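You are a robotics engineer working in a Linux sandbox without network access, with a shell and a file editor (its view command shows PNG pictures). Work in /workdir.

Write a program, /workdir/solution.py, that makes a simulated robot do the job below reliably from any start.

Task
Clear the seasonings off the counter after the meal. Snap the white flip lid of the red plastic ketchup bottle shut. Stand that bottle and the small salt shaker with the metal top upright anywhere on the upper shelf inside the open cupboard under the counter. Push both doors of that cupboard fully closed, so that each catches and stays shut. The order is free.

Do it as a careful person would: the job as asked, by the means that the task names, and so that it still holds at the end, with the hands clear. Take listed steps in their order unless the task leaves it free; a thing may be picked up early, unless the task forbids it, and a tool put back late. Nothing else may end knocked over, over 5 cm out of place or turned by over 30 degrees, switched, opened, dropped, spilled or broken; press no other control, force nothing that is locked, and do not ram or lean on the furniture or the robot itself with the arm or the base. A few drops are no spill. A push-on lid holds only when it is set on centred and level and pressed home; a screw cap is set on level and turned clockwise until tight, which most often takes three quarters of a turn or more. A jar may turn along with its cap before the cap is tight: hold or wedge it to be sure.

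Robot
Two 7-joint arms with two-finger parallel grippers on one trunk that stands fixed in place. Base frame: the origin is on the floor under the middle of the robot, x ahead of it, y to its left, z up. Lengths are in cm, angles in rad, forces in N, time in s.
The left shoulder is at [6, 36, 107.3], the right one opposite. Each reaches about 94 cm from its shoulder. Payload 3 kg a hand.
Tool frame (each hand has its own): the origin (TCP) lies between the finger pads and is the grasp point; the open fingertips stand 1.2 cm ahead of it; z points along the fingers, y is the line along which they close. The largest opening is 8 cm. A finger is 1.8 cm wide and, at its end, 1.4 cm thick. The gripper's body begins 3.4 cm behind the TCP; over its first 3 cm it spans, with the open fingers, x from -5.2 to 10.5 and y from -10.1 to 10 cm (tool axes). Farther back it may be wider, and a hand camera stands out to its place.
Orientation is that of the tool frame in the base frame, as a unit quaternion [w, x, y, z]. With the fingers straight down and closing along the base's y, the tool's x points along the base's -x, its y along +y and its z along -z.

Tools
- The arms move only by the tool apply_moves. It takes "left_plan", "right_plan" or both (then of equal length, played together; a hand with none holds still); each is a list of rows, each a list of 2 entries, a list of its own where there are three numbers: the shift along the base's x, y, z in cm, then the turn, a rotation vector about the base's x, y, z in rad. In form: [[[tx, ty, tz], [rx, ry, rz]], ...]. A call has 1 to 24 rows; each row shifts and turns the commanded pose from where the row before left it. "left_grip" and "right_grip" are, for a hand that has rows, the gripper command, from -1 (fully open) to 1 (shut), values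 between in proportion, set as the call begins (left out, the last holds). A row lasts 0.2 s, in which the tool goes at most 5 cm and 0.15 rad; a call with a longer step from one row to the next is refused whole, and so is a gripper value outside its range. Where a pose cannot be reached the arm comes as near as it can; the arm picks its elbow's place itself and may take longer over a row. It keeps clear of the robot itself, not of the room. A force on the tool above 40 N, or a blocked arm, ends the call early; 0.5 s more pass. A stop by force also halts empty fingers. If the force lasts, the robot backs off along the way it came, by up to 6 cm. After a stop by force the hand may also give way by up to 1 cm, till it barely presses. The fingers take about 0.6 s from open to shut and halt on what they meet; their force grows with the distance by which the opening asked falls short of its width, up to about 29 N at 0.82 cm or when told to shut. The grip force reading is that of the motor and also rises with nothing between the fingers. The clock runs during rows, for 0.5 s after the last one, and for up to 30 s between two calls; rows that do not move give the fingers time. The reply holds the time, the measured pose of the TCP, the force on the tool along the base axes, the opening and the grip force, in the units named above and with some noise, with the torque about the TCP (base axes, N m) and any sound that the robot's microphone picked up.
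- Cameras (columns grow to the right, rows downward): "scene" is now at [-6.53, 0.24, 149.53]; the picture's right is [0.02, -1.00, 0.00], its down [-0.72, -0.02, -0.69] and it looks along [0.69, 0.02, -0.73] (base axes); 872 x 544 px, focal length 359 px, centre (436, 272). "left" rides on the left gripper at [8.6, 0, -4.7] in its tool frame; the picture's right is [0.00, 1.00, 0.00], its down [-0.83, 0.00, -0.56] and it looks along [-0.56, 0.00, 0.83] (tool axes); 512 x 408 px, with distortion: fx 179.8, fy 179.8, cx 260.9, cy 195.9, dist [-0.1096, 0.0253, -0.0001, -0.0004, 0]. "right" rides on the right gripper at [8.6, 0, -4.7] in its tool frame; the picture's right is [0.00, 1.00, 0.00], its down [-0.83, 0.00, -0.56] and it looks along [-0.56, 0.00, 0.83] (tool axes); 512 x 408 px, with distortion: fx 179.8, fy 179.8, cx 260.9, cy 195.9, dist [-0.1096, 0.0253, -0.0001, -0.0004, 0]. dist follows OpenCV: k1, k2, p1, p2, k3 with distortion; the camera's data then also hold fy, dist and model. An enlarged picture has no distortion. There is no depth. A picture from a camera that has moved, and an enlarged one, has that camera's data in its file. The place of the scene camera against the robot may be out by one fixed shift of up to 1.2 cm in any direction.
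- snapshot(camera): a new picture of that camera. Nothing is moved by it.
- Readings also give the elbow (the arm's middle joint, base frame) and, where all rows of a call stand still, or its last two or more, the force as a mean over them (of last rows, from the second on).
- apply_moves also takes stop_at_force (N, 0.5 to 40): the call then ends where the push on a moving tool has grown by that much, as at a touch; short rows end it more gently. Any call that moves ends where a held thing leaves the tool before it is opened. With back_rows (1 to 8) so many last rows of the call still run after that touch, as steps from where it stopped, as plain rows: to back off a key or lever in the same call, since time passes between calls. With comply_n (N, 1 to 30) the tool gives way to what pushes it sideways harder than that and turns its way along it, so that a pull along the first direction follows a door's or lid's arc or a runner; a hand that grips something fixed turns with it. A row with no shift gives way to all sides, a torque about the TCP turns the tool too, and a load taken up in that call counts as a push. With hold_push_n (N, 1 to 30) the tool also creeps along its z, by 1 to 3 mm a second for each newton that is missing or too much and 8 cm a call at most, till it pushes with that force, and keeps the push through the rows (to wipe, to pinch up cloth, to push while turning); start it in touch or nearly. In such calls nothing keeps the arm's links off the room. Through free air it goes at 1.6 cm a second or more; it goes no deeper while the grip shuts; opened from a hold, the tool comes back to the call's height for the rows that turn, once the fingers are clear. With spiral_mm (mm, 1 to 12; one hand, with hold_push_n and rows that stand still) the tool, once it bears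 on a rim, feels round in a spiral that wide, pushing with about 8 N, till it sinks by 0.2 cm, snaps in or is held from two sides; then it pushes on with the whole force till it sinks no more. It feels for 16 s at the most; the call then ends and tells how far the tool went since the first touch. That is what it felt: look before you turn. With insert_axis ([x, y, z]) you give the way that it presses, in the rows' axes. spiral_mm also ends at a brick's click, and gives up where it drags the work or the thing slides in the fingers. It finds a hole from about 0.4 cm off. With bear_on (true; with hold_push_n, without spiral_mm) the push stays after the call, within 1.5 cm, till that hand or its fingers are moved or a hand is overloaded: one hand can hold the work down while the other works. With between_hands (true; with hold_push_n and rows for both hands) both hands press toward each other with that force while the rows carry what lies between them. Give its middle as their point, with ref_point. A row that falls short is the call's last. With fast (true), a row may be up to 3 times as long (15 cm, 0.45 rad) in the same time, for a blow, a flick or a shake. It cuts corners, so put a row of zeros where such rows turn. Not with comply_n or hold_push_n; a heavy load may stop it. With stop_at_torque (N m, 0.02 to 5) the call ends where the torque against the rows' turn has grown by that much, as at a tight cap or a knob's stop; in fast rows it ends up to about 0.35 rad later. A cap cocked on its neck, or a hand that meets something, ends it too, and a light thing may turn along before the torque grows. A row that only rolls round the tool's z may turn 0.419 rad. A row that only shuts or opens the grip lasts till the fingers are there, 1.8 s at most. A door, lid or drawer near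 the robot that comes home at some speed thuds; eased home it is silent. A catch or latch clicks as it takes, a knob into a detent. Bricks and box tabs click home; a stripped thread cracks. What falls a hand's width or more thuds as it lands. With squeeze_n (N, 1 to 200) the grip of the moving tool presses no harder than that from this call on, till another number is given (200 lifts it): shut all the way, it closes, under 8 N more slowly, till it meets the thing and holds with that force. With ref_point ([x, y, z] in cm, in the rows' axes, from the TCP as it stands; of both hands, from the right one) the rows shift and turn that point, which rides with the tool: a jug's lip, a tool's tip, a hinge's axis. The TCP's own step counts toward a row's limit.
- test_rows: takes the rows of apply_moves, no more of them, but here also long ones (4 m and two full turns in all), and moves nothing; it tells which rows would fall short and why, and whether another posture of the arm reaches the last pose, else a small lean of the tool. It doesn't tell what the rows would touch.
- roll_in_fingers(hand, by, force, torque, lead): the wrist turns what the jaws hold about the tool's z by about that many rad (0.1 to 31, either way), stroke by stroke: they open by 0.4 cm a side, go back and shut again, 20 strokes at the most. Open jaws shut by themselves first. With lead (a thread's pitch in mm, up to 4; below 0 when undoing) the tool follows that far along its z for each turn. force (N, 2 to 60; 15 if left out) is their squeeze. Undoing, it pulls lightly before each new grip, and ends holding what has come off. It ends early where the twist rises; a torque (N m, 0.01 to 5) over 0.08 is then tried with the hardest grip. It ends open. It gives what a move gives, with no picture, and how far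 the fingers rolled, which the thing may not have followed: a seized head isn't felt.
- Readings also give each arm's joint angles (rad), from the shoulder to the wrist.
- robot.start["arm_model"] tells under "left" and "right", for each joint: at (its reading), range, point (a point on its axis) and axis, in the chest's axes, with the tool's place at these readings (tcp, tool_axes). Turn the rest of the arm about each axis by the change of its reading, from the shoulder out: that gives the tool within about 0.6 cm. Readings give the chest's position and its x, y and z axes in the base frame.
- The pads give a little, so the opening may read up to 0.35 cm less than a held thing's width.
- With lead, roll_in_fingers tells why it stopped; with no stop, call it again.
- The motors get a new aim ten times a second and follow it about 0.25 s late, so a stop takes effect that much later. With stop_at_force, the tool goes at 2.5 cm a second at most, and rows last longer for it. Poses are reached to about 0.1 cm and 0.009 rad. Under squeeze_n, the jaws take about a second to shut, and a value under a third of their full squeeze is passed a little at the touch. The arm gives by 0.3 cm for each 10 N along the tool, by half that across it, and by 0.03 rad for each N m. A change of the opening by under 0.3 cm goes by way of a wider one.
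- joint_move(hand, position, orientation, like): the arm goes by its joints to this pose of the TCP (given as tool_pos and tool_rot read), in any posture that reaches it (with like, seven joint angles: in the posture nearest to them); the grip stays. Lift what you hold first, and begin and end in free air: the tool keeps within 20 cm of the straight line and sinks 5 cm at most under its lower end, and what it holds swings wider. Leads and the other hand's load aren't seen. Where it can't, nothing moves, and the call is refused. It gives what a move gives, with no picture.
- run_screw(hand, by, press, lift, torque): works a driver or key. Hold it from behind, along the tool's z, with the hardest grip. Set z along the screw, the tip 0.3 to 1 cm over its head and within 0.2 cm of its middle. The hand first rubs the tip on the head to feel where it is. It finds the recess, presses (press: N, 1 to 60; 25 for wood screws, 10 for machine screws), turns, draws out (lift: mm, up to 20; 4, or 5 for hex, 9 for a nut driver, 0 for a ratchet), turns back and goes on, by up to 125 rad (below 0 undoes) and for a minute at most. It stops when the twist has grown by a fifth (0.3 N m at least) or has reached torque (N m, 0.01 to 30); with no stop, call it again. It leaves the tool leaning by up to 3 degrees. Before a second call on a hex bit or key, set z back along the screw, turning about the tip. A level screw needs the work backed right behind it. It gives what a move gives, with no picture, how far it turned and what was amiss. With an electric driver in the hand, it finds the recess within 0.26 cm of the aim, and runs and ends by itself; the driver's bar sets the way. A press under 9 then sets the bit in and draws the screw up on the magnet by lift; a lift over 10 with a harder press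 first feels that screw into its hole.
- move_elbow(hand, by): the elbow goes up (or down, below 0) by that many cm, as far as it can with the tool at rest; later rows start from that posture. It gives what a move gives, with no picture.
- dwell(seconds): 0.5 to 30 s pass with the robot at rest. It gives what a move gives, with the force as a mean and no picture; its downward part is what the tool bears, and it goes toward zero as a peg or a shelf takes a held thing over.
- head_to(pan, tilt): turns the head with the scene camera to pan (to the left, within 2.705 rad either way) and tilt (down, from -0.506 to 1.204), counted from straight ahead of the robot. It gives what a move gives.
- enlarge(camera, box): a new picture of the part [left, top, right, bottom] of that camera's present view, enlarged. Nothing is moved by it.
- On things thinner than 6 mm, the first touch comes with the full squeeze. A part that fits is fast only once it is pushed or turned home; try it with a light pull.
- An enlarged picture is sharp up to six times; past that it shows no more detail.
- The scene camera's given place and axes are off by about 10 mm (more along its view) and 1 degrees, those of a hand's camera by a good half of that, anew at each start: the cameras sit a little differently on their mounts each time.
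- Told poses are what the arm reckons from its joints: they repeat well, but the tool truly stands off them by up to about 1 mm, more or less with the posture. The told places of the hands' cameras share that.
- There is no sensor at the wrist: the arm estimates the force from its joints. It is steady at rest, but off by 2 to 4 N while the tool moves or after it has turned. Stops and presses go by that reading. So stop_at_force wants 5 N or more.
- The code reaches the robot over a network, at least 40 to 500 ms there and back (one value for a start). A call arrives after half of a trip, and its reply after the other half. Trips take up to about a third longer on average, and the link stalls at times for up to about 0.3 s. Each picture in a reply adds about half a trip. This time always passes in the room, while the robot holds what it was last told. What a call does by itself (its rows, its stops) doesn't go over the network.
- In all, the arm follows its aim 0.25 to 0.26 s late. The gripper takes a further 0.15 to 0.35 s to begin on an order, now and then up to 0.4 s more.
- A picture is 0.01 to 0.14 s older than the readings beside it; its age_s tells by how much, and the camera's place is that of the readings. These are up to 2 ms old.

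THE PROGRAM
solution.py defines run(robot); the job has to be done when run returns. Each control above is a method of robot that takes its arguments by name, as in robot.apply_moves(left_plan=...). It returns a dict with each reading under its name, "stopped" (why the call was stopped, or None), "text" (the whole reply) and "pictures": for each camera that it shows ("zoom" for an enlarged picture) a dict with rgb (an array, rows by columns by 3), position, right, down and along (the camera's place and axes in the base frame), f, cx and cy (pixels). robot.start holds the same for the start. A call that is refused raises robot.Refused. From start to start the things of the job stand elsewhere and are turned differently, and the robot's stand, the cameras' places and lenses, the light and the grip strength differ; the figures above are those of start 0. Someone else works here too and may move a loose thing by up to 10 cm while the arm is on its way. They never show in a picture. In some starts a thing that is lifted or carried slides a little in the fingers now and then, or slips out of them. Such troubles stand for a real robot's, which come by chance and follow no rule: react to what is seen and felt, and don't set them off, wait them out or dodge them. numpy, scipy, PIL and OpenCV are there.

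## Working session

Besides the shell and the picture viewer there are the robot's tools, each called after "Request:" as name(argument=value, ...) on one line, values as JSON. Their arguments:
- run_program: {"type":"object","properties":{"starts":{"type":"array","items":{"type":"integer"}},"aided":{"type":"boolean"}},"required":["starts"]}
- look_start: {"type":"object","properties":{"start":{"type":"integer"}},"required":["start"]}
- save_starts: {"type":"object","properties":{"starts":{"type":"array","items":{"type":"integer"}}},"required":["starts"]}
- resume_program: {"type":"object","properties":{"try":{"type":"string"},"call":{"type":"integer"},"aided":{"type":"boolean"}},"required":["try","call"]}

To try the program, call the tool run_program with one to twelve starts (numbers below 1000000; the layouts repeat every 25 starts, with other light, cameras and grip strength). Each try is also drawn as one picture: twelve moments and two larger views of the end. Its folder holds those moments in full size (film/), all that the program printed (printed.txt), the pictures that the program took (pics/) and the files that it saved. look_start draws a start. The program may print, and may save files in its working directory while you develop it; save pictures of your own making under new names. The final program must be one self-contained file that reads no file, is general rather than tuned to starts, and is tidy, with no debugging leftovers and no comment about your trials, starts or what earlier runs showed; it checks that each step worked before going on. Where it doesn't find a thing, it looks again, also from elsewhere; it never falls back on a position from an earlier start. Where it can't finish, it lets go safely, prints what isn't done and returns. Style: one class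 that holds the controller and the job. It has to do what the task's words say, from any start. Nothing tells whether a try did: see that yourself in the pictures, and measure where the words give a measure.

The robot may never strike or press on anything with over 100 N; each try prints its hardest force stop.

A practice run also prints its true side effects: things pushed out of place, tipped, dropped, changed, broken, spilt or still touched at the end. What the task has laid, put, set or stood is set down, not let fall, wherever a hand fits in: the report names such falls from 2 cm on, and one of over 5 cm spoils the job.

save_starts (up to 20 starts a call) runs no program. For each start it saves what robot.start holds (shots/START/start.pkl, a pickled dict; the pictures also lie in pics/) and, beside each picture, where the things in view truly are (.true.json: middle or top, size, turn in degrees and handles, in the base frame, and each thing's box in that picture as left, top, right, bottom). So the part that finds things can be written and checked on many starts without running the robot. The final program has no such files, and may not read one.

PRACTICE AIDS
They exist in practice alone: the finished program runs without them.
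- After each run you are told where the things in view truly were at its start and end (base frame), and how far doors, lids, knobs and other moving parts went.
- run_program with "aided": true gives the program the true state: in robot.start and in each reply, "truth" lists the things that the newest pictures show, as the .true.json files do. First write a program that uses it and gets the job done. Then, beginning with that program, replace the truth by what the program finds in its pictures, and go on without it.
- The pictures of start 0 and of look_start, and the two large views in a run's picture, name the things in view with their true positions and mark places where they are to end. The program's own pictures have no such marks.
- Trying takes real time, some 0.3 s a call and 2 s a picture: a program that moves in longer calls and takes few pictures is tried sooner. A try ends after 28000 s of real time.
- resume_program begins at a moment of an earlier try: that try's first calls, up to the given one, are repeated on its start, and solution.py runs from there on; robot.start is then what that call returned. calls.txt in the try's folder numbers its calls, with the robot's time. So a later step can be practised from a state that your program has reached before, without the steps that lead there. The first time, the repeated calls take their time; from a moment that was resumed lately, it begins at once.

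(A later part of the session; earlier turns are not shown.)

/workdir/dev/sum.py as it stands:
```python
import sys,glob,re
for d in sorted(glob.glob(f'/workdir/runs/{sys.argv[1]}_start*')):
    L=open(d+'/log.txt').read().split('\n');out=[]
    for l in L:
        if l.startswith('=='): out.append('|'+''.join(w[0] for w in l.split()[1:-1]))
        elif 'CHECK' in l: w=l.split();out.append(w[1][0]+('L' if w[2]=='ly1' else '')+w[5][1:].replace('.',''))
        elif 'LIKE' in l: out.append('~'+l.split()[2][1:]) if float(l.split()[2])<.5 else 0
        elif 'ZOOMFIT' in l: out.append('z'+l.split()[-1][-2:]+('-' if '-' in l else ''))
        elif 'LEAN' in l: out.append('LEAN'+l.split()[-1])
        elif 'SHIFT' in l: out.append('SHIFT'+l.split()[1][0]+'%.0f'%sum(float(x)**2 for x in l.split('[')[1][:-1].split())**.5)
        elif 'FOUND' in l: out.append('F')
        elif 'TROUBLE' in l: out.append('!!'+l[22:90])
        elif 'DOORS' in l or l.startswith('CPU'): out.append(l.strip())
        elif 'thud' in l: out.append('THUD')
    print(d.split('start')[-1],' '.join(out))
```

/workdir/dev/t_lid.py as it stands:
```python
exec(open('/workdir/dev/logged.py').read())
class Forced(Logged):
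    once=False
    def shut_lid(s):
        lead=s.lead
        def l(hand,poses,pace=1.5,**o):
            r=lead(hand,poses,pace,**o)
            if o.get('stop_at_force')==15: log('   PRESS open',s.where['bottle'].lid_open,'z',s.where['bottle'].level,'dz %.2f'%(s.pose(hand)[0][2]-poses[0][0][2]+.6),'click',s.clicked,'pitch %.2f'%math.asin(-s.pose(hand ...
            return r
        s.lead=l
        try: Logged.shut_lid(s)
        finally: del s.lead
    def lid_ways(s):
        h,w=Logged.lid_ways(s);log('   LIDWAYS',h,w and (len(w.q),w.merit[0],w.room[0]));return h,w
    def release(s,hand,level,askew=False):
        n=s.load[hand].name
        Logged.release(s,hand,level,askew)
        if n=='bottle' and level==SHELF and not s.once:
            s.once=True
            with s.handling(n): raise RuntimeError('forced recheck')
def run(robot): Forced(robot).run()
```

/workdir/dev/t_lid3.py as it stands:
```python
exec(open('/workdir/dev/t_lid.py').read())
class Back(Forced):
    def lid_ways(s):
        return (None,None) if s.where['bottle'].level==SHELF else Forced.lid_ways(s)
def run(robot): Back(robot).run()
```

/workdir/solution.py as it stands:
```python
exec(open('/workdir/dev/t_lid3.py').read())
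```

Request:
run_program(starts=[354,335,336,338], aided=true)

```text
start 354: the program ran to its end; ended at 516 s after 293 calls; force stops 0; side effects: none; picture: runs/042_start354/film.png
truly, at the start (base frame, cm): tomato ketchup bottle flip lid middle [83.2, 48.9, 113.0], turned to 100.0 degrees (shut 0.0, open 150.0); tomato ketchup bottle middle [85.8, 48.4, 101.2], turned 78.0 degrees; top cupboard shelf top [87.9, 40.8, 52.3], turned -45.0 degrees; salt shaker middle [76.8, 42.9, 95.8], turned 116.0 degrees; left cupboard door middle [45.1, 31.7, 51.3], turned to 20.0 degrees (shut 0.0, open 108.0); right cupboard door middle [82.4, -27.9, 51.3], turned to 90.0 degrees (shut 0.0, open 108.0); kitchen scale tare button middle [59.7, 63.2, 93.3], slid to -0.0 (shut 0.0, open 0.2)
truly, at the end (base frame, cm): tomato ketchup bottle flip lid middle [85.2, 15.6, 72.3], turned to -0.0 degrees (shut 0.0, open 150.0); tomato ketchup bottle middle [85.2, 15.6, 62.0], turned 122.0 degrees; top cupboard shelf top [87.9, 40.8, 52.3], turned -45.0 degrees; salt shaker middle [75.2, 21.9, 56.7], turned 144.0 degrees; left cupboard door middle [51.4, 36.5, 51.3], turned to -0.0 degrees (shut 0.0, open 108.0); right cupboard door middle [83.6, 4.3, 51.3], turned to -0.0 degrees (shut 0.0, open 108.0)
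truly, parts that move: tomato ketchup bottle flip lid turns from 0 (shut) to 150 (open) degrees: 100 at the start, -0 to 100 on the way, -0 at the end; left cupboard door turns from 0 (shut) to 108 (open) degrees: 20 at the start, -0 to 45.5 on the way, -0 at the end; right cupboard door turns from 0 (shut) to 108 (open) degrees: 90 at the start, 0 to 90 on the way, -0 at the end; kitchen scale tare button slides from 0 (shut) to 2 (open) mm: -0 at the start, -0 to -0 on the way, -0 at the end; dial turns from 0 (shut) to 355 (open) degrees: 0 at the start, 0 to 0 on the way, 0 at the end
Trouble while trying to put the bottle on the shelf: forced recheck
The job is done.

start 335: the program ran to its end; ended at 612 s after 321 calls; force stops 0; side effects: none; picture: runs/042_start335/film.png
truly, at the start (base frame, cm): tomato ketchup bottle flip lid middle [67.5, 7.5, 113.0], turned to 100.0 degrees (shut 0.0, open 150.0); tomato ketchup bottle middle [68.5, 10.1, 101.2], turned 159.0 degrees; salt shaker middle [65.6, 19.3, 95.8], turned 73.0 degrees; left cupboard door middle [59.4, 45.5, 51.3], turned to 20.0 degrees (shut 0.0, open 108.0); right cupboard door middle [43.5, -23.0, 51.3], turned to 90.0 degrees (shut 0.0, open 108.0)
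truly, at the end (base frame, cm): tomato ketchup bottle flip lid middle [76.5, 3.3, 72.3], turned to -0.0 degrees (shut 0.0, open 150.0); tomato ketchup bottle middle [76.5, 3.3, 62.0], turned -83.0 degrees; top cupboard shelf top [96.0, 21.7, 52.3], turned -90.0 degrees; salt shaker middle [74.0, 13.2, 56.7], turned -148.0 degrees; left cupboard door middle [67.2, 44.5, 51.3], turned to -0.0 degrees (shut 0.0, open 108.0); right cupboard door middle [67.2, -1.1, 51.3], turned to -0.0 degrees (shut 0.0, open 108.0)
truly, parts that move: tomato ketchup bottle flip lid turns from 0 (shut) to 150 (open) degrees: 100 at the start, -0 to 100 on the way, -0 at the end; left cupboard door turns from 0 (shut) to 108 (open) degrees: 20 at the start, -0 to 20 on the way, -0 at the end; right cupboard door turns from 0 (shut) to 108 (open) degrees: 90 at the start, 0 to 90 on the way, -0 at the end; kitchen scale tare button slides from 0 (shut) to 2 (open) mm: -0 at the start, -0 to -0 on the way, -0 at the end; rear left burner knob turns from 0 (shut) to 165 (open) degrees: 0 at the start, 0 to 0 on the way, 0 at the end; top drawer slides from 0 (shut) to 475 (open) mm: 0 at the start, 0 to 0 on the way, 0 at the end; second drawer slides from 0 (shut) to 475 (open) mm: 0 at the start, 0 to 0 on the way, 0 at the end; third drawer slides from 0 (shut) to 475 (open) mm: 0 at the start, 0 to 0 on the way, 0 at the end
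Trouble while trying to put the bottle on the shelf: forced recheck
Trouble while trying to snap the lid shut: the bottle slid in the fingers
Trouble while trying to put the bottle down: the bottle shifted in the fingers, which may have lifted its lid
The job is done.

start 336: the program ran to its end; ended at 582 s after 314 calls; force stops 0; side effects: none; picture: runs/042_start336/film.png
truly, at the start (base frame, cm): tomato ketchup bottle flip lid middle [81.0, 36.9, 113.0], turned to 100.0 degrees (shut 0.0, open 150.0); tomato ketchup bottle middle [81.1, 39.7, 101.2], turned 178.0 degrees; top cupboard shelf top [87.9, 33.7, 52.3], turned -45.0 degrees; salt shaker middle [60.7, 26.1, 95.8], turned 72.0 degrees; left cupboard door middle [45.1, 24.7, 51.3], turned to 20.0 degrees (shut 0.0, open 108.0); right cupboard door middle [82.4, -35.0, 51.3], turned to 90.0 degrees (shut 0.0, open 108.0)
truly, at the end (base frame, cm): tomato ketchup bottle flip lid middle [82.5, 10.6, 72.3], turned to -0.0 degrees (shut 0.0, open 150.0); tomato ketchup bottle middle [82.4, 10.6, 62.0], turned 130.0 degrees; top cupboard shelf top [87.9, 33.7, 52.3], turned -45.0 degrees; salt shaker middle [73.5, 15.8, 56.7], turned 44.0 degrees; left cupboard door middle [51.4, 29.5, 51.3], turned to -0.0 degrees (shut 0.0, open 108.0); right cupboard door middle [83.6, -2.8, 51.3], turned to -0.0 degrees (shut 0.0, open 108.0)
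truly, parts that move: tomato ketchup bottle flip lid turns from 0 (shut) to 150 (open) degrees: 100 at the start, -0 to 100 on the way, -0 at the end; left cupboard door turns from 0 (shut) to 108 (open) degrees: 20 at the start, -0 to 54.8 on the way, -0 at the end; right cupboard door turns from 0 (shut) to 108 (open) degrees: 90 at the start, 0 to 90 on the way, -0 at the end; kitchen scale tare button slides from 0 (shut) to 2 (open) mm: -0 at the start, -0 to -0 on the way, -0 at the end; dial turns from 0 (shut) to 355 (open) degrees: 0 at the start, 0 to 0 on the way, 0 at the end
Trouble while trying to put the bottle and the shaker on the shelf: the shaker slid in the fingers
Trouble while trying to put the bottle on the shelf: forced recheck
The job is done.

start 338: the program ran to its end; ended at 437 s after 261 calls; force stops 0; side effects: none; picture: runs/042_start338/film.png
truly, at the start (base frame, cm): tomato ketchup bottle flip lid middle [77.5, 39.0, 113.0], turned to 100.0 degrees (shut 0.0, open 150.0); tomato ketchup bottle middle [79.2, 41.1, 101.2], turned 142.0 degrees; salt shaker middle [91.8, 26.0, 95.8], turned 36.0 degrees; left cupboard door middle [64.3, 40.5, 51.3], turned to 20.0 degrees (shut 0.0, open 108.0); right cupboard door middle [48.5, -28.0, 51.3], turned to 90.0 degrees (shut 0.0, open 108.0)
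truly, at the end (base frame, cm): tomato ketchup bottle flip lid middle [81.0, -1.1, 72.3], turned to -0.0 degrees (shut 0.0, open 150.0); tomato ketchup bottle middle [81.0, -1.1, 62.0], turned 96.0 degrees; salt shaker middle [79.0, 9.6, 56.7], turned 28.0 degrees; left cupboard door middle [72.2, 39.5, 51.3], turned to -0.0 degrees (shut 0.0, open 108.0); right cupboard door middle [72.2, -6.1, 51.3], turned to -0.0 degrees (shut 0.0, open 108.0)
truly, parts that move: tomato ketchup bottle flip lid turns from 0 (shut) to 150 (open) degrees: 100 at the start, -0 to 100 on the way, -0 at the end; left cupboard door turns from 0 (shut) to 108 (open) degrees: 20 at the start, -0 to 20 on the way, -0 at the end; right cupboard door turns from 0 (shut) to 108 (open) degrees: 90 at the start, 0 to 90 on the way, -0 at the end; kitchen scale tare button slides from 0 (shut) to 2 (open) mm: -0 at the start, -0 to -0 on the way, -0 at the end
Trouble while trying to put the bottle on the shelf: forced recheck
Trouble while trying to snap the lid shut: the bottle is not seen where it should be
The job is done.
```

```bash
cd /workdir && python3 dev/sum.py 042; grep -H "PRESS\|LIDWAYS" runs/042*/log.txt | cut -c10-200
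```

```text
335 |lotk b37 F s28 F |stls b14 |ptbatsots z19 s16 ~.38 z21 s17 |ptbots b32 b38 !!forced recheck') |ftba b41 F |stls b40 ~.19 !!the bottle slid in the fingers') |ptbd LEAN-1.2 !!the bottle shifted in the fingers, which may have lifted its lid') |ftba b33 F |stls b39 b29 |stls b21 |ptbots b32 b37 |strd |stld |ctlh |ctrh CPU 88
336 |lotk b35 F s26 F |stls b28 |ptbatsots z16 s15 ~.18 !!the shaker slid in the fingers') |ptsd LEAN1.8 z20 s13 |ptbatsots z23 s15 z17 s18 |ptbots b19 ~.49 b27 !!forced recheck') |ftba b36 F |stls b39 b40 |stls b17 |ptbots b28 b27 |strd |stld |ctlh |ctrh CPU 69
338 |lotk b32 F s19 F |stls b37 |ptbatsots z20 s18 ~.48 ~.49 z21 s16 |ptbots b35 b36 !!forced recheck') |ftba b37 F |stls b37 b32 |stls b00 b003 !!the bottle is not seen where it should be') |ftba b43 F |stls b21 |ptbots b38 b37 |strd |stld |ctlh |ctrh CPU 59
354 |lotk b37 F s21 F |stls b38 |ptbatsots z17 s09 ~.33 ~.38 z18 s12 |ptbots b49 b44 !!forced recheck') |ftba b35 F |stls b42 b40 |stls b22 |ptbots b31 b33 |strd |stld |ctlh |ctrh CPU 61
start335/log.txt:   LIDWAYS left (400, np.float64(3.9996481144229232), np.float64(4.0))
start335/log.txt:   PRESS open True z 91.4 dz -0.08 click True pitch 0.89
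start335/log.txt:   LIDWAYS left (400, np.float64(3.999876780364345), np.float64(4.0))
start335/log.txt:   PRESS open False z 91.4 dz -0.06 click False pitch 0.89
start336/log.txt:   LIDWAYS left (400, np.float64(3.9998584218357074), np.float64(4.0))
start336/log.txt:   PRESS open True z 91.4 dz -0.14 click True pitch 0.89
start336/log.txt:   LIDWAYS left (400, np.float64(3.99959731226945), np.float64(4.0))
start336/log.txt:   PRESS open False z 91.4 dz -0.25 click False pitch 0.90
start338/log.txt:   LIDWAYS left (400, np.float64(3.9992126853037497), np.float64(4.0))
start338/log.txt:   PRESS open True z 91.4 dz -0.08 click True pitch 0.90
start338/log.txt:   LIDWAYS left (397, np.float64(3.9998123910060865), np.float64(4.0))
start338/log.txt:   LIDWAYS left (396, np.float64(3.999943033459478), np.float64(4.0))
start338/log.txt:   PRESS open False z 91.4 dz -0.11 click False pitch 0.89
start354/log.txt:   LIDWAYS left (399, np.float64(3.9998584218357074), np.float64(4.0))
start354/log.txt:   PRESS open True z 91.4 dz -0.08 click True pitch 0.90
start354/log.txt:   LIDWAYS left (400, np.float64(3.9999798232328536), np.float64(4.0))
start354/log.txt:   PRESS open False z 91.4 dz -0.08 click False pitch 0.90
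```

```bash
cd /workdir; grep -n -B12 -A12 "not seen where" runs/042_start338/log.txt | cut -c1-200; grep -h "PRESS" runs/039*/log.txt runs/04[0-2]*/log.txt | awk '{print $3,$5,$7}' | sort | tr '\n' ';'
```

```text
226-   FIND bottle ly0 n1 fit 0.37 ev 17 at [72.9  33.1   0.48]
227-== snap the lid shut 42
228-   LIDWAYS left (397, np.float64(3.9998123910060865), np.float64(4.0))
229- 266.2 apply l p[66.73, 29.57, 109.61] gap 0.0 F[-0.4, 0.2, 1.9]   | b[72.8, 32.9, 101.2] tilt 0 s[79.0, 9.6, 56.7] tilt 0 [-0.0, 20.0, 90.0]
230- 267.7 joint l p[69.37, 27.58, 112.28] gap 0.0 F[-1.9, -0.1, 0.4]   | b[72.8, 32.9, 101.2] tilt 0 s[79.0, 9.6, 56.7] tilt 0 [-0.0, 20.0, 90.0]
231- 269.2 joint l p[70.91, 28.34, 115.54] gap 0.0 F[-0.1, -2.5, 2.3]   | b[72.8, 32.9, 101.2] tilt 0 s[79.0, 9.6, 56.7] tilt 0 [-0.0, 20.0, 90.0]
232- 271.1 joint l p[71.04, 33.04, 118.03] gap 0.0 F[0.2, -2.2, 4.1]   | b[72.8, 32.9, 101.2] tilt 0 s[79.0, 9.6, 56.7] tilt 0 [-0.0, 20.0, 90.0]
233-   PIC 52 left confirm
234-   CHECK bottle ly0 z91 fit 0.00 ev 0 d [-0.16 -0.02  0.01]
235-   PIC 53 left confirm
236-   CHECK bottle ly0 z91 fit -0.03 ev -1 d [0. 0. 0.]
237-   FIND bottle ly0 n1 fit 0.14 ev 4 at [72.81 32.88  0.71]
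238:TROUBLE RuntimeError('the bottle is not seen where it should be')
239-== find the bottle again 43
240- 273.6 apply l p[71.05, 33.09, 118.01] gap 8.01 F[0.1, -1.8, 3.9]   | b[72.8, 32.9, 101.2] tilt 0 s[79.0, 9.6, 56.7] tilt 0 [-0.0, 20.0, 90.0]
241- 275.4 apply l p[67.6, 32.53, 124.23] gap 8.01 F[-0.4, -2.9, 4.1]   | b[72.8, 32.9, 101.2] tilt 0 s[79.0, 9.6, 56.7] tilt 0 [-0.0, 20.0, 90.0]
242- 277.8 joint l p[53.43, 42.53, 126.31] gap 8.01 F[-0.5, -2.3, 4.4]   | b[72.8, 32.9, 101.2] tilt 0 s[79.0, 9.6, 56.7] tilt 0 [-0.0, 20.0, 90.0]
243-   PIC 54 left look_at
244-   PIC 55 left seek
245-   FIND bottle ly0 n2 fit 0.34 ev 58 at [72.78 32.93  0.75]
246-   FIND bottle ly1 n2 fit 0.14 ev 27 at [77.14 28.04  5.74]
247- 283.3 joint l p[54.27, 16.53, 122.35] gap 8.01 F[-1.8, -0.6, 3.0]   | b[72.8, 32.9, 101.2] tilt 0 s[79.0, 9.6, 56.7] tilt 0 [-0.0, 20.0, 90.0]
248-   PIC 56 left look_at
249-   PIC 57 left seek
250-   CHECK bottle ly0 z91 fit 0.43 ev 36 d [-0.12 -0.06  0.01]
False 52.3 -0.11;False 52.3 -0.11;False 52.3 -0.12;False 52.3 -0.13;False 52.3 -0.18;False 91.4 -0.06;False 91.4 -0.08;False 91.4 -0.11;False 91.4 -0.15;False 91.4 -0.25;True 91.4 -0.04;True 91.4 -0.08;True 91.4 -0.08;True 91.4 -0.08;True 91.4 -0.08;True 91.4 -0.09;True 91.4 -0.11;True 91.4 -0.14;
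```

```bash
cd /workdir && echo "exec(open('/workdir/dev/t_lid.py').read())" > solution.py
```

```text
(no output)
```

Request:
run_program(starts=[351,359,361,347,339,340,341,342,343,344,346,349], aided=true)

```text
start 351: the program ran to its end; ended at 509 s after 251 calls; force stops 0; side effects: none; picture: runs/043_start351/film.png
truly, at the start (base frame, cm): tomato ketchup bottle flip lid middle [72.6, 33.8, 113.0], turned to 100.0 degrees (shut 0.0, open 150.0); tomato ketchup bottle middle [74.7, 32.0, 101.2], turned 48.0 degrees; salt shaker middle [82.9, 24.9, 95.8], turned -16.0 degrees; left cupboard door middle [38.0, 24.7, 51.3], turned to 20.0 degrees (shut 0.0, open 108.0); right cupboard door middle [75.3, -35.0, 51.3], turned to 90.0 degrees (shut 0.0, open 108.0)
truly, at the end (base frame, cm): tomato ketchup bottle flip lid middle [81.9, 4.2, 72.3], turned to -0.0 degrees (shut 0.0, open 150.0); tomato ketchup bottle middle [81.8, 4.2, 62.0], turned 103.0 degrees; top cupboard shelf top [80.8, 33.7, 52.3], turned -45.0 degrees; salt shaker middle [71.4, 11.8, 56.7], turned -22.0 degrees; left cupboard door middle [44.3, 29.5, 51.3], turned to -0.0 degrees (shut 0.0, open 108.0); right cupboard door middle [76.6, -2.8, 51.3], turned to -0.0 degrees (shut 0.0, open 108.0); trivet middle [12.0, 78.5, 92.3], turned -45.0 degrees; oven glove middle [40.8, 86.3, 92.8], turned 50.0 degrees; tea towel middle [31.0, 53.6, 91.7], its own corners [[34.1, 37.2, 91.5], [34.6, 37.5, 91.7], [33.9, 38.2, 91.8], [33.6, 38.2, 91.9]], 26% lying open
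truly, parts that move: tomato ketchup bottle flip lid turns from 0 (shut) to 150 (open) degrees: 100 at the start, -0 to 100 on the way, -0 at the end; left cupboard door turns from 0 (shut) to 108 (open) degrees: 20 at the start, -0 to 49.9 on the way, -0 at the end; right cupboard door turns from 0 (shut) to 108 (open) degrees: 90 at the start, 0 to 90 on the way, -0 at the end; kitchen scale tare button slides from 0 (shut) to 2 (open) mm: -0 at the start, -0 to -0 on the way, -0 at the end; dial turns from 0 (shut) to 355 (open) degrees: 0 at the start, 0 to 0 on the way, 0 at the end
Trouble while trying to put the bottle and the shaker on the shelf: no route for carrying the bottle
Trouble while trying to put the bottle and the shaker on the shelf: no route for carrying the bottle
Trouble while trying to put the bottle and the shaker on the shelf: no route for carrying the bottle
Trouble while trying to put the bottle and the shaker on the shelf: no route for carrying the bottle
Trouble while trying to put the bottle and the shaker on the shelf: forced recheck
Trouble while trying to put the shaker on the shelf: the shaker is not seen where it should be
The job is done.

start 359: the program ran to its end; ended at 440 s after 229 calls; force stops 0; side effects: none; picture: runs/043_start359/film.png
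truly, at the start (base frame, cm): tomato ketchup bottle flip lid middle [71.1, 58.7, 113.0], turned to 100.0 degrees (shut 0.0, open 150.0); tomato ketchup bottle middle [70.8, 61.4, 101.2], turned -173.0 degrees; top cupboard shelf top [73.8, 83.2, 52.3], turned -45.0 degrees; salt shaker middle [61.2, 77.4, 95.8], turned -157.0 degrees; left cupboard door middle [31.0, 74.2, 51.3], turned to 20.0 degrees (shut 0.0, open 108.0); right cupboard door middle [68.2, 14.5, 51.3], turned to 90.0 degrees (shut 0.0, open 108.0)
truly, at the end (base frame, cm): tomato ketchup bottle flip lid middle [75.8, 53.8, 72.3], turned to -0.0 degrees (shut 0.0, open 150.0); tomato ketchup bottle middle [75.8, 53.8, 62.0], turned -57.0 degrees; salt shaker middle [66.9, 58.6, 56.7], turned -138.0 degrees; left cupboard door middle [37.3, 79.0, 51.3], turned to -0.0 degrees (shut 0.0, open 108.0); right cupboard door middle [69.5, 46.7, 51.3], turned to -0.0 degrees (shut 0.0, open 108.0)
truly, parts that move: tomato ketchup bottle flip lid turns from 0 (shut) to 150 (open) degrees: 100 at the start, -0 to 100 on the way, -0 at the end; left cupboard door turns from 0 (shut) to 108 (open) degrees: 20 at the start, -0 to 20 on the way, -0 at the end; right cupboard door turns from 0 (shut) to 108 (open) degrees: 90 at the start, 0 to 90 on the way, -0 at the end; kitchen scale tare button slides from 0 (shut) to 2 (open) mm: -0 at the start, -0 to -0 on the way, -0 at the end
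Trouble while trying to put the bottle and the shaker on the shelf: the left hand did not arrive (stopped in row 7 (left hand): the held thing left the tool; the commanded pose is now the measured one)
Trouble while trying to put the bottle on the shelf: forced recheck
The job is done.

start 361: the program ran to its end; ended at 369 s after 187 calls; force stops 0; side effects: none; picture: runs/043_start361/film.png
truly, at the start (base frame, cm): tomato ketchup bottle flip lid middle [81.0, 36.9, 113.0], turned to 100.0 degrees (shut 0.0, open 150.0); tomato ketchup bottle middle [81.1, 39.7, 101.2], turned 178.0 degrees; salt shaker middle [60.7, 26.1, 95.8], turned 72.0 degrees; left cupboard door middle [45.1, 24.7, 51.3], turned to 20.0 degrees (shut 0.0, open 108.0); right cupboard door middle [82.4, -35.0, 51.3], turned to 90.0 degrees (shut 0.0, open 108.0)
truly, at the end (base frame, cm): tomato ketchup bottle middle [84.8, 8.6, 62.0], turned 113.0 degrees; top cupboard shelf top [87.9, 33.7, 52.3], turned -45.0 degrees; salt shaker middle [74.3, 15.1, 56.7], turned 34.0 degrees; left cupboard door middle [51.4, 29.5, 51.3], turned to -0.0 degrees (shut 0.0, open 108.0); right cupboard door middle [83.6, -2.8, 51.3], turned to -0.0 degrees (shut 0.0, open 108.0)
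truly, parts that move: tomato ketchup bottle flip lid turns from 0 (shut) to 150 (open) degrees: 100 at the start, -0 to 100 on the way, -0 at the end; left cupboard door turns from 0 (shut) to 108 (open) degrees: 20 at the start, -0 to 54.5 on the way, -0 at the end; right cupboard door turns from 0 (shut) to 108 (open) degrees: 90 at the start, 0 to 90 on the way, -0 at the end; kitchen scale tare button slides from 0 (shut) to 2 (open) mm: -0 at the start, -0 to -0 on the way, -0 at the end; dial turns from 0 (shut) to 355 (open) degrees: 0 at the start, 0 to 0 on the way, 0 at the end
Trouble while trying to put the bottle and the shaker on the shelf: forced recheck
Trouble while trying to snap the lid shut: no hand can move the bottle
Trouble while trying to snap the lid shut: no hand can move the bottle
Trouble while trying to snap the lid shut: no hand can move the bottle
Trouble while trying to snap the lid shut: no hand can move the bottle
Trouble while trying to snap the lid shut: no hand can move the bottle
Trouble while trying to snap the lid shut: no hand can move the bottle
Trouble while trying to snap the lid shut: no hand can move the bottle
Not done: snap the lid shut

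start 347: the program ran to its end; ended at 470 s after 268 calls; force stops 0; side effects: none; picture: runs/043_start347/film.png
truly, at the start (base frame, cm): tomato ketchup bottle flip lid middle [60.8, 78.0, 113.0], turned to 100.0 degrees (shut 0.0, open 150.0); tomato ketchup bottle middle [60.9, 75.3, 101.2], turned 2.0 degrees; top cupboard shelf top [73.8, 83.2, 52.3], turned -45.0 degrees; salt shaker middle [70.0, 63.2, 95.8], turned -133.0 degrees; left cupboard door middle [31.0, 74.2, 51.3], turned to 20.0 degrees (shut 0.0, open 108.0); right cupboard door middle [68.2, 14.5, 51.3], turned to 90.0 degrees (shut 0.0, open 108.0)
truly, at the end (base frame, cm): tomato ketchup bottle flip lid middle [78.9, 50.6, 72.3], turned to -0.0 degrees (shut 0.0, open 150.0); tomato ketchup bottle middle [78.9, 50.6, 62.0], turned -22.0 degrees; left cupboard door middle [37.3, 79.0, 51.3], turned to -0.0 degrees (shut 0.0, open 108.0); right cupboard door middle [69.5, 46.7, 51.3], turned to -0.0 degrees (shut 0.0, open 108.0)
truly, parts that move: tomato ketchup bottle flip lid turns from 0 (shut) to 150 (open) degrees: 100 at the start, -0 to 100 on the way, -0 at the end; left cupboard door turns from 0 (shut) to 108 (open) degrees: 20 at the start, -0 to 20 on the way, -0 at the end; right cupboard door turns from 0 (shut) to 108 (open) degrees: 90 at the start, 0 to 90 on the way, -0 at the end; kitchen scale tare button slides from 0 (shut) to 2 (open) mm: -0 at the start, -0 to -0 on the way, -0 at the end
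Trouble while trying to put the bottle and the shaker on the shelf: the left hand did not arrive (stopped in row 7 (left hand): the held thing left the tool; the commanded pose is now the measured one)
Trouble while trying to put the bottle on the shelf: the bottle slid in the fingers
Trouble while trying to put the bottle down: the bottle shifted in the fingers, which may have lifted its lid
Trouble while trying to put the bottle on the shelf: forced recheck
The job is done.

start 339: the program ran to its end; ended at 418 s after 222 calls; force stops 0; side effects: none; picture: runs/043_start339/film.png
truly, at the start (base frame, cm): tomato ketchup bottle flip lid middle [74.9, 37.8, 113.0], turned to 100.0 degrees (shut 0.0, open 150.0); tomato ketchup bottle middle [77.6, 37.6, 101.2], turned 85.0 degrees; salt shaker middle [86.1, -1.7, 95.8], turned -29.0 degrees; left cupboard door middle [38.0, 24.7, 51.3], turned to 20.0 degrees (shut 0.0, open 108.0); right cupboard door middle [75.3, -35.0, 51.3], turned to 90.0 degrees (shut 0.0, open 108.0)
truly, at the end (base frame, cm): tomato ketchup bottle flip lid middle [76.5, 11.1, 72.3], turned to -0.0 degrees (shut 0.0, open 150.0); tomato ketchup bottle middle [76.4, 11.1, 62.0], turned 89.0 degrees; salt shaker middle [66.4, 16.6, 56.7], turned 18.0 degrees; left cupboard door middle [44.3, 29.5, 51.3], turned to -0.0 degrees (shut 0.0, open 108.0); right cupboard door middle [76.6, -2.8, 51.3], turned to -0.0 degrees (shut 0.0, open 108.0)
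truly, parts that move: tomato ketchup bottle flip lid turns from 0 (shut) to 150 (open) degrees: 100 at the start, -0 to 100 on the way, -0 at the end; left cupboard door turns from 0 (shut) to 108 (open) degrees: 20 at the start, -0 to 46 on the way, -0 at the end; right cupboard door turns from 0 (shut) to 108 (open) degrees: 90 at the start, 0 to 90 on the way, -0 at the end; kitchen scale tare button slides from 0 (shut) to 2 (open) mm: -0 at the start, -0 to -0 on the way, -0 at the end; dial turns from 0 (shut) to 355 (open) degrees: 0 at the start, 0 to 0 on the way, 0 at the end
Trouble while trying to put the bottle on the shelf: forced recheck
The job is done.

start 340: the program ran to its end; ended at 513 s after 254 calls; force stops 0; side effects: none; picture: runs/043_start340/film.png
truly, at the start (base frame, cm): tomato ketchup bottle flip lid middle [87.7, 11.0, 113.0], turned to 100.0 degrees (shut 0.0, open 150.0); tomato ketchup bottle middle [89.9, 9.4, 101.2], turned 53.0 degrees; salt shaker middle [66.7, -44.3, 95.8], turned 167.0 degrees; left cupboard door middle [54.3, 10.5, 51.3], turned to 20.0 degrees (shut 0.0, open 108.0); right cupboard door middle [38.5, -58.0, 51.3], turned to 90.0 degrees (shut 0.0, open 108.0)
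truly, at the end (base frame, cm): tomato ketchup bottle flip lid middle [71.0, -30.8, 72.3], turned to -0.0 degrees (shut 0.0, open 150.0); tomato ketchup bottle middle [71.1, -30.8, 62.0], turned -81.0 degrees; left cupboard door middle [62.2, 9.5, 51.3], turned to -0.0 degrees (shut 0.0, open 108.0); right cupboard door middle [62.2, -36.1, 51.3], turned to -0.0 degrees (shut 0.0, open 108.0)
truly, parts that move: tomato ketchup bottle flip lid turns from 0 (shut) to 150 (open) degrees: 100 at the start, -0 to 100 on the way, -0 at the end; left cupboard door turns from 0 (shut) to 108 (open) degrees: 20 at the start, -0 to 45.9 on the way, -0 at the end; right cupboard door turns from 0 (shut) to 108 (open) degrees: 90 at the start, 0 to 90 on the way, -0 at the end; kitchen scale tare button slides from 0 (shut) to 2 (open) mm: -0 at the start, -0 to -0 on the way, -0 at the end; top drawer slides from 0 (shut) to 475 (open) mm: 0 at the start, 0 to 0 on the way, 0 at the end
Trouble while trying to put the bottle on the shelf: forced recheck
The job is done.

start 341: the program ran to its end; ended at 401 s after 185 calls; force stops 0; side effects: none; picture: runs/043_start341/film.png
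truly, at the start (base frame, cm): tomato ketchup bottle flip lid middle [42.3, 85.4, 113.0], turned to 100.0 degrees (shut 0.0, open 150.0); tomato ketchup bottle middle [45.0, 85.7, 101.2], turned 96.0 degrees; top cupboard shelf top [33.3, 101.0, 52.3], turned 0.0 degrees; salt shaker middle [33.1, 92.8, 95.8], turned -25.0 degrees; left cupboard door middle [9.5, 64.3, 51.3], turned to 20.0 degrees (shut 0.0, open 108.0); right cupboard door middle [78.0, 48.5, 51.3], turned to 90.0 degrees (shut 0.0, open 108.0)
truly, at the end (base frame, cm): tomato ketchup bottle flip lid middle [53.7, 82.3, 72.3], turned to -0.0 degrees (shut 0.0, open 150.0); tomato ketchup bottle middle [53.7, 82.3, 62.0], turned -163.0 degrees; salt shaker middle [43.7, 78.8, 56.7], turned 150.0 degrees; left cupboard door middle [10.5, 72.2, 51.3], turned to -0.0 degrees (shut 0.0, open 108.0); right cupboard door middle [56.1, 72.2, 51.3], turned to -0.0 degrees (shut 0.0, open 108.0)
truly, parts that move: tomato ketchup bottle flip lid turns from 0 (shut) to 150 (open) degrees: 100 at the start, -0 to 100 on the way, -0 at the end; left cupboard door turns from 0 (shut) to 108 (open) degrees: 20 at the start, -0 to 20 on the way, -0 at the end; right cupboard door turns from 0 (shut) to 108 (open) degrees: 90 at the start, 0 to 90 on the way, -0 at the end; kitchen scale tare button slides from 0 (shut) to 2 (open) mm: -0 at the start, -0 to -0 on the way, -0 at the end; dial turns from 0 (shut) to 355 (open) degrees: 0 at the start, 0 to 0 on the way, 0 at the end
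Trouble while trying to put the bottle on the shelf: forced recheck
The job is done.

start 342: the program ran to its end; ended at 400 s after 197 calls; force stops 0; side effects: none; picture: runs/043_start342/film.png
truly, at the start (base frame, cm): tomato ketchup bottle flip lid middle [50.4, 49.8, 113.0], turned to 100.0 degrees (shut 0.0, open 150.0); tomato ketchup bottle middle [47.8, 50.6, 101.2], turned -108.0 degrees; salt shaker middle [78.5, 40.6, 95.8], turned -72.0 degrees; left cupboard door middle [38.0, 31.7, 51.3], turned to 20.0 degrees (shut 0.0, open 108.0); right cupboard door middle [75.3, -27.9, 51.3], turned to 90.0 degrees (shut 0.0, open 108.0); tea towel middle [31.0, 60.7, 91.7], its own corners [[34.1, 44.3, 91.5], [34.6, 44.6, 91.7], [33.9, 45.3, 91.8], [33.6, 45.2, 91.9]], 26% lying open
truly, at the end (base frame, cm): tomato ketchup bottle flip lid middle [75.5, 17.4, 72.3], turned to -0.0 degrees (shut 0.0, open 150.0); tomato ketchup bottle middle [75.5, 17.4, 62.0], turned -128.0 degrees; top cupboard shelf top [80.8, 40.8, 52.3], turned -45.0 degrees; salt shaker middle [67.2, 23.3, 56.7], turned -95.0 degrees; left cupboard door middle [44.3, 36.5, 51.3], turned to -0.0 degrees (shut 0.0, open 108.0); right cupboard door middle [76.6, 4.3, 51.3], turned to -0.0 degrees (shut 0.0, open 108.0)
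truly, parts that move: tomato ketchup bottle flip lid turns from 0 (shut) to 150 (open) degrees: 100 at the start, -0 to 100 on the way, -0 at the end; left cupboard door turns from 0 (shut) to 108 (open) degrees: 20 at the start, -0 to 45.8 on the way, -0 at the end; right cupboard door turns from 0 (shut) to 108 (open) degrees: 90 at the start, 0 to 90 on the way, -0 at the end; kitchen scale tare button slides from 0 (shut) to 2 (open) mm: -0 at the start, -0 to -0 on the way, -0 at the end; dial turns from 0 (shut) to 355 (open) degrees: 0 at the start, 0 to 0 on the way, 0 at the end
Trouble while trying to put the bottle on the shelf: no route for carrying the bottle
Trouble while trying to put the bottle on the shelf: no route for carrying the bottle
Trouble while trying to put the bottle on the shelf: no route for carrying the bottle
Trouble while trying to put the bottle on the shelf: no route for carrying the bottle
Trouble while trying to put the bottle on the shelf: forced recheck
The job is done.

start 343: the program ran to its end; ended at 387 s after 189 calls; force stops 0; side effects: none; picture: runs/043_start343/film.png
truly, at the start (base frame, cm): tomato ketchup bottle flip lid middle [48.8, 62.3, 113.0], turned to 100.0 degrees (shut 0.0, open 150.0); tomato ketchup bottle middle [47.4, 59.9, 101.2], turned -29.0 degrees; top cupboard shelf top [66.7, 83.2, 52.3], turned -45.0 degrees; salt shaker middle [68.6, 43.0, 95.8], turned -35.0 degrees; left cupboard door middle [23.9, 74.2, 51.3], turned to 20.0 degrees (shut 0.0, open 108.0); right cupboard door middle [61.2, 14.5, 51.3], turned to 90.0 degrees (shut 0.0, open 108.0)
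truly, at the end (base frame, cm): tomato ketchup bottle flip lid middle [71.4, 50.0, 72.3], turned to -0.0 degrees (shut 0.0, open 150.0); tomato ketchup bottle middle [71.4, 50.0, 62.0], turned -36.0 degrees; left cupboard door middle [30.2, 79.0, 51.3], turned to -0.0 degrees (shut 0.0, open 108.0); right cupboard door middle [62.4, 46.7, 51.3], turned to -0.0 degrees (shut 0.0, open 108.0)
truly, parts that move: tomato ketchup bottle flip lid turns from 0 (shut) to 150 (open) degrees: 100 at the start, -0 to 100 on the way, -0 at the end; left cupboard door turns from 0 (shut) to 108 (open) degrees: 20 at the start, -0 to 20 on the way, -0 at the end; right cupboard door turns from 0 (shut) to 108 (open) degrees: 90 at the start, 0 to 90 on the way, -0 at the end; kitchen scale tare button slides from 0 (shut) to 2 (open) mm: -0 at the start, -0 to -0 on the way, -0 at the end
Trouble while trying to put the bottle on the shelf: forced recheck
The job is done.

start 344: the program ran to its end; ended at 492 s after 233 calls; force stops 0; side effects: none; picture: runs/043_start344/film.png
truly, at the start (base frame, cm): tomato ketchup bottle flip lid middle [60.4, 22.6, 113.0], turned to 100.0 degrees (shut 0.0, open 150.0); tomato ketchup bottle middle [63.0, 23.4, 101.2], turned 107.0 degrees; salt shaker middle [89.4, 8.2, 95.8], turned 130.0 degrees; left cupboard door middle [45.1, 10.5, 51.3], turned to 20.0 degrees (shut 0.0, open 108.0); right cupboard door middle [82.4, -49.1, 51.3], turned to 90.0 degrees (shut 0.0, open 108.0)
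truly, at the end (base frame, cm): tomato ketchup bottle flip lid middle [86.1, -6.6, 72.3], turned to -0.0 degrees (shut 0.0, open 150.0); tomato ketchup bottle middle [86.1, -6.6, 62.0], turned 75.0 degrees; salt shaker middle [76.6, -2.0, 56.7], turned 102.0 degrees; left cupboard door middle [51.4, 15.3, 51.3], turned to -0.0 degrees (shut 0.0, open 108.0); right cupboard door middle [83.6, -16.9, 51.3], turned to -0.0 degrees (shut 0.0, open 108.0)
truly, parts that move: tomato ketchup bottle flip lid turns from 0 (shut) to 150 (open) degrees: 100 at the start, -0 to 100 on the way, -0 at the end; left cupboard door turns from 0 (shut) to 108 (open) degrees: 20 at the start, -0 to 54.5 on the way, -0 at the end; right cupboard door turns from 0 (shut) to 108 (open) degrees: 90 at the start, 0 to 90 on the way, -0 at the end; kitchen scale tare button slides from 0 (shut) to 2 (open) mm: -0 at the start, -0 to -0 on the way, -0 at the end; dial turns from 0 (shut) to 355 (open) degrees: 0 at the start, 0 to 0 on the way, 0 at the end
Trouble while trying to put the bottle on the shelf: forced recheck
The job is done.

start 346: the program ran to its end; ended at 372 s after 196 calls; force stops 0; side effects: none; picture: runs/043_start346/film.png
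truly, at the start (base frame, cm): tomato ketchup bottle flip lid middle [75.1, 18.3, 113.0], turned to 100.0 degrees (shut 0.0, open 150.0); tomato ketchup bottle middle [75.0, 15.6, 101.2], turned -3.0 degrees; salt shaker middle [66.3, 7.5, 95.8], turned 109.0 degrees; left cupboard door middle [59.4, 55.5, 51.3], turned to 20.0 degrees (shut 0.0, open 108.0); right cupboard door middle [43.5, -13.0, 51.3], turned to 90.0 degrees (shut 0.0, open 108.0)
truly, at the end (base frame, cm): tomato ketchup bottle flip lid middle [77.4, 8.9, 72.3], turned to -0.0 degrees (shut 0.0, open 150.0); tomato ketchup bottle middle [77.3, 8.9, 62.0], turned 104.0 degrees; salt shaker middle [73.9, 18.9, 56.7], turned 88.0 degrees; left cupboard door middle [67.2, 54.5, 51.3], turned to -0.0 degrees (shut 0.0, open 108.0); right cupboard door middle [67.2, 8.9, 51.3], turned to -0.0 degrees (shut 0.0, open 108.0)
truly, parts that move: tomato ketchup bottle flip lid turns from 0 (shut) to 150 (open) degrees: 100 at the start, -0 to 100 on the way, -0 at the end; left cupboard door turns from 0 (shut) to 108 (open) degrees: 20 at the start, -0 to 20 on the way, -0 at the end; right cupboard door turns from 0 (shut) to 108 (open) degrees: 90 at the start, 0 to 90 on the way, -0 at the end; kitchen scale tare button slides from 0 (shut) to 2 (open) mm: -0 at the start, -0 to -0 on the way, -0 at the end
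Trouble while trying to put the bottle on the shelf: forced recheck
The job is done.

start 349: the program ran to its end; ended at 449 s after 217 calls; force stops 0; side effects: none; picture: runs/043_start349/film.png
truly, at the start (base frame, cm): tomato ketchup bottle flip lid middle [77.9, 19.4, 113.0], turned to 100.0 degrees (shut 0.0, open 150.0); tomato ketchup bottle middle [80.0, 21.1, 101.2], turned 129.0 degrees; salt shaker middle [83.3, -31.7, 95.8], turned 65.0 degrees; left cupboard door middle [69.3, 15.5, 51.3], turned to 20.0 degrees (shut 0.0, open 108.0); right cupboard door middle [53.5, -53.0, 51.3], turned to 90.0 degrees (shut 0.0, open 108.0)
truly, at the end (base frame, cm): tomato ketchup bottle flip lid middle [85.9, -29.0, 72.3], turned to -0.0 degrees (shut 0.0, open 150.0); tomato ketchup bottle middle [85.8, -29.0, 62.0], turned 57.0 degrees; top cupboard shelf top [106.0, -8.3, 52.3], turned -90.0 degrees; salt shaker middle [84.0, -39.4, 56.7], turned 46.0 degrees; left cupboard door middle [77.2, 14.5, 51.3], turned to -0.0 degrees (shut 0.0, open 108.0); right cupboard door middle [77.2, -31.1, 51.3], turned to -0.0 degrees (shut 0.0, open 108.0)
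truly, parts that move: tomato ketchup bottle flip lid turns from 0 (shut) to 150 (open) degrees: 100 at the start, -0 to 100 on the way, -0 at the end; left cupboard door turns from 0 (shut) to 108 (open) degrees: 20 at the start, -0 to 20 on the way, -0 at the end; right cupboard door turns from 0 (shut) to 108 (open) degrees: 90 at the start, 0 to 90 on the way, -0 at the end; kitchen scale tare button slides from 0 (shut) to 2 (open) mm: -0 at the start, -0 to -0 on the way, -0 at the end
Trouble while trying to put the bottle and the shaker on the shelf: the shaker is not seen where it should be
Trouble while trying to put the bottle on the shelf: forced recheck
The job is done.
```

```bash
cd /workdir; python3 dev/sum.py 043; grep -H -B1 "PRESS open False" runs/043*/log.txt | grep PRESS | cut -c10-200; grep -H "LIDWAYS" runs/043*/log.txt | sed 's/np.float64//g' | awk '{print $1,$3,$4,substr($5,1,5),substr($6,1,5)}' | cut -c10-100 | tr '\n' ';'
```

```text
339 |lotk b40 F s19 F |stls b39 |ptbatsots z16 s17 ~.49 z19 s17 |ptbots b40 b46 !!forced recheck') |ftba b37 F |stls b44 |strd |stld |ctlh |ctrh CPU 72
340 |lotk b44 F s22 F |stls b34 |ptbatsots b22 b26 |ptbatsots z15 s11 z09 s09 |ptbots b38 b38 !!forced recheck') |ftba b32 F |stls b34 |strd |stld |ctlh |ctrh CPU 85
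341 |lotk b32 F s16 F |stls b13 |ptbatsots z14 s13 ~.42 ~.40 z21 s17 |ptbots b35 b39 !!forced recheck') |ftba b39 F |stls b42 |strd |stld |ctlh |ctrh CPU 58
342 |lotk b39 F s20 F |stls b39 |ptbatsots z21 s20 z20 s16 |ptbots !!no route for carrying the bottle') |ptbots !!no route for carrying the bottle') |ptbots !!no route for carrying the bottle') |ptbots !!no route for carrying the bottle') |ptbots b43 b39 !!forced recheck') |ftba b32 F |stls b20 |strd |stld |ctlh |ctrh CPU 115
343 |lotk b37 F s23 F |stls b30 |ptbatsots z16 s15 ~.44 z19 s16 |ptbots b26 b33 !!forced recheck') |ftba b27 F |stls b40 |strd |stld |ctlh |ctrh CPU 62
344 |lotk b30 F s20 F |stls b34 |ptbatsots z20 s21 z14 s15 |ptbatsots z13 s13 z11 s10 |ptbots b38 b42 !!forced recheck') |ftba b35 F |stls b26 |strd |stld |ctlh |ctrh CPU 79
346 |lotk b43 F s22 F |stls b27 |ptbatsots z20 s16 z17 s16 |ptbots b36 ~.47 b21 !!forced recheck') |ftba b39 F |stls b35 |strd |stld |ctlh |ctrh CPU 71
347 |lotk b37 F s22 F |stls b27 |ptbatsots z14 s12 ~.36 !!the left hand did not arrive (stopped in row 7 (left hand): the held |ftsa s14 F |ptbatsots z24 s21 z18 s14 |ptbots b34 ~.39 !!the bottle slid in the fingers') |ptbd LEAN-1.2 !!the bottle shifted in the fingers, which may have lifted its lid') |ftba b29 F |stls b18 |ptbots b34 b32 !!forced recheck') |ftba b33 F |stls b39 |strd |stld |ctlh |ctrh CPU 82
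349 |lotk b39 F s23 F |stls b41 |ptbatsots z20 s22 z04 s06 s05 !!the shaker is not seen where it should be') |ftsa sL010 sL007 s13 F |ptbots b44 b40 !!forced recheck') |ftba b30 F |stls b33 |strd |stld |ctlh |ctrh CPU 73
351 |lotk b38 F s23 F |stls b38 |ptbatsots !!no route for carrying the bottle') |ptbatsots !!no route for carrying the bottle') |ptbatsots !!no route for carrying the bottle') |ptbatsots !!no route for carrying the bottle') |ptbatsots b28 b34 !!forced recheck') |ftba b27 F |stls b44 |ptsots z22 s15 z05 s06 s05 !!the shaker is not seen where it should be') |ftsa sL006 s009 s17 F |strd |stld |ctlh |ctrh CPU 136
359 |lotk b48 F s20 F |stls b31 |ptbatsots z16 s15 !!the left hand did not arrive (stopped in row 7 (left hand): the held |ftsa s17 F |ptbatsots z15 s14 ~.40 ~.42 z18 s16 |ptbots b33 b35 !!forced recheck') |ftba b44 F |stls b41 |strd |stld |ctlh |ctrh CPU 71
361 |lotk b42 F s24 F |stls b34 |ptbatsots b23 b30 !!forced recheck') |ftba b40 F |stls !!no hand can move the bottle') |stls !!no hand can move the bottle') |stls !!no hand can move the bottle') |stls !!no hand can move the bottle') |stls !!no hand can move the bottle') |stls !!no hand can move the bottle') |stls !!no hand can move the bottle') |ptsots z24 s19 z11 s11 |strd |stld |ctlh |ctrh CPU 71
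start339/log.txt:   PRESS open False z 52.3 dz -0.16 click False pitch 0.04
start340/log.txt:   PRESS open False z 52.3 dz -0.16 click False pitch 0.05
start341/log.txt:   PRESS open False z 52.3 dz -0.19 click False pitch 0.04
start342/log.txt:   PRESS open False z 52.3 dz -0.13 click False pitch 0.03
start343/log.txt:   PRESS open False z 52.3 dz -0.13 click False pitch 0.04
start344/log.txt:   PRESS open False z 52.3 dz -0.10 click False pitch 0.03
start346/log.txt:   PRESS open False z 52.3 dz -0.25 click False pitch 0.05
start347/log.txt:   PRESS open False z 91.4 dz -0.14 click False pitch 0.90
start347/log.txt:   PRESS open False z 52.3 dz -0.21 click False pitch 0.04
start349/log.txt:   PRESS open False z 52.3 dz -0.19 click False pitch 0.04
start351/log.txt:   PRESS open False z 52.3 dz -0.16 click False pitch 0.04
start359/log.txt:   PRESS open False z 52.3 dz -0.14 click False pitch 0.04
start339/log.txt: left (400, (3.99 (4.0);start339/log.txt: right (441, (1.86 (2.66;start340/log.txt: left (199, (3.95 (4.0);start340/log.txt: right (780, (2.62 (3.05;start341/log.txt: left (398, (3.99 (4.0);start341/log.txt: left (456, (1.56 (2.64;start342/log.txt: left (400, (3.99 (4.0);start342/log.txt: right (611, (2.95 (4.0);start343/log.txt: left (400, (3.99 (4.0);start343/log.txt: left (676, (3.15 (3.57;start344/log.txt: right (379, (3.99 (4.0);start344/log.txt: right (559, (2.10 (2.64;start346/log.txt: left (400, (3.99 (4.0);start346/log.txt: left (495, (1.53 (1.95;start347/log.txt: left (400, (3.99 (4.0);start347/log.txt: left (397, (3.99 (4.0);start347/log.txt: left (440, (2.27 (2.70;start349/log.txt: left (400, (3.99 (4.0);start349/log.txt: right (713, (2.68 (3.10;start351/log.txt: left (397, (3.99 (4.0);start351/log.txt: right (684, (2.95 (3.58;start359/log.txt: left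 (399, (3.99 (4.0);start359/log.txt: left (560, (2.47 (2.89;start361/log.txt: left (400, (3.99 (4.0);start361/log.txt: None None  ;start361/log.txt: None None  ;start361/log.txt: None None  ;start361/log.txt: None None  ;start361/log.txt: None None  ;start361/log.txt: None None  ;start361/log.txt: None None  ;
```

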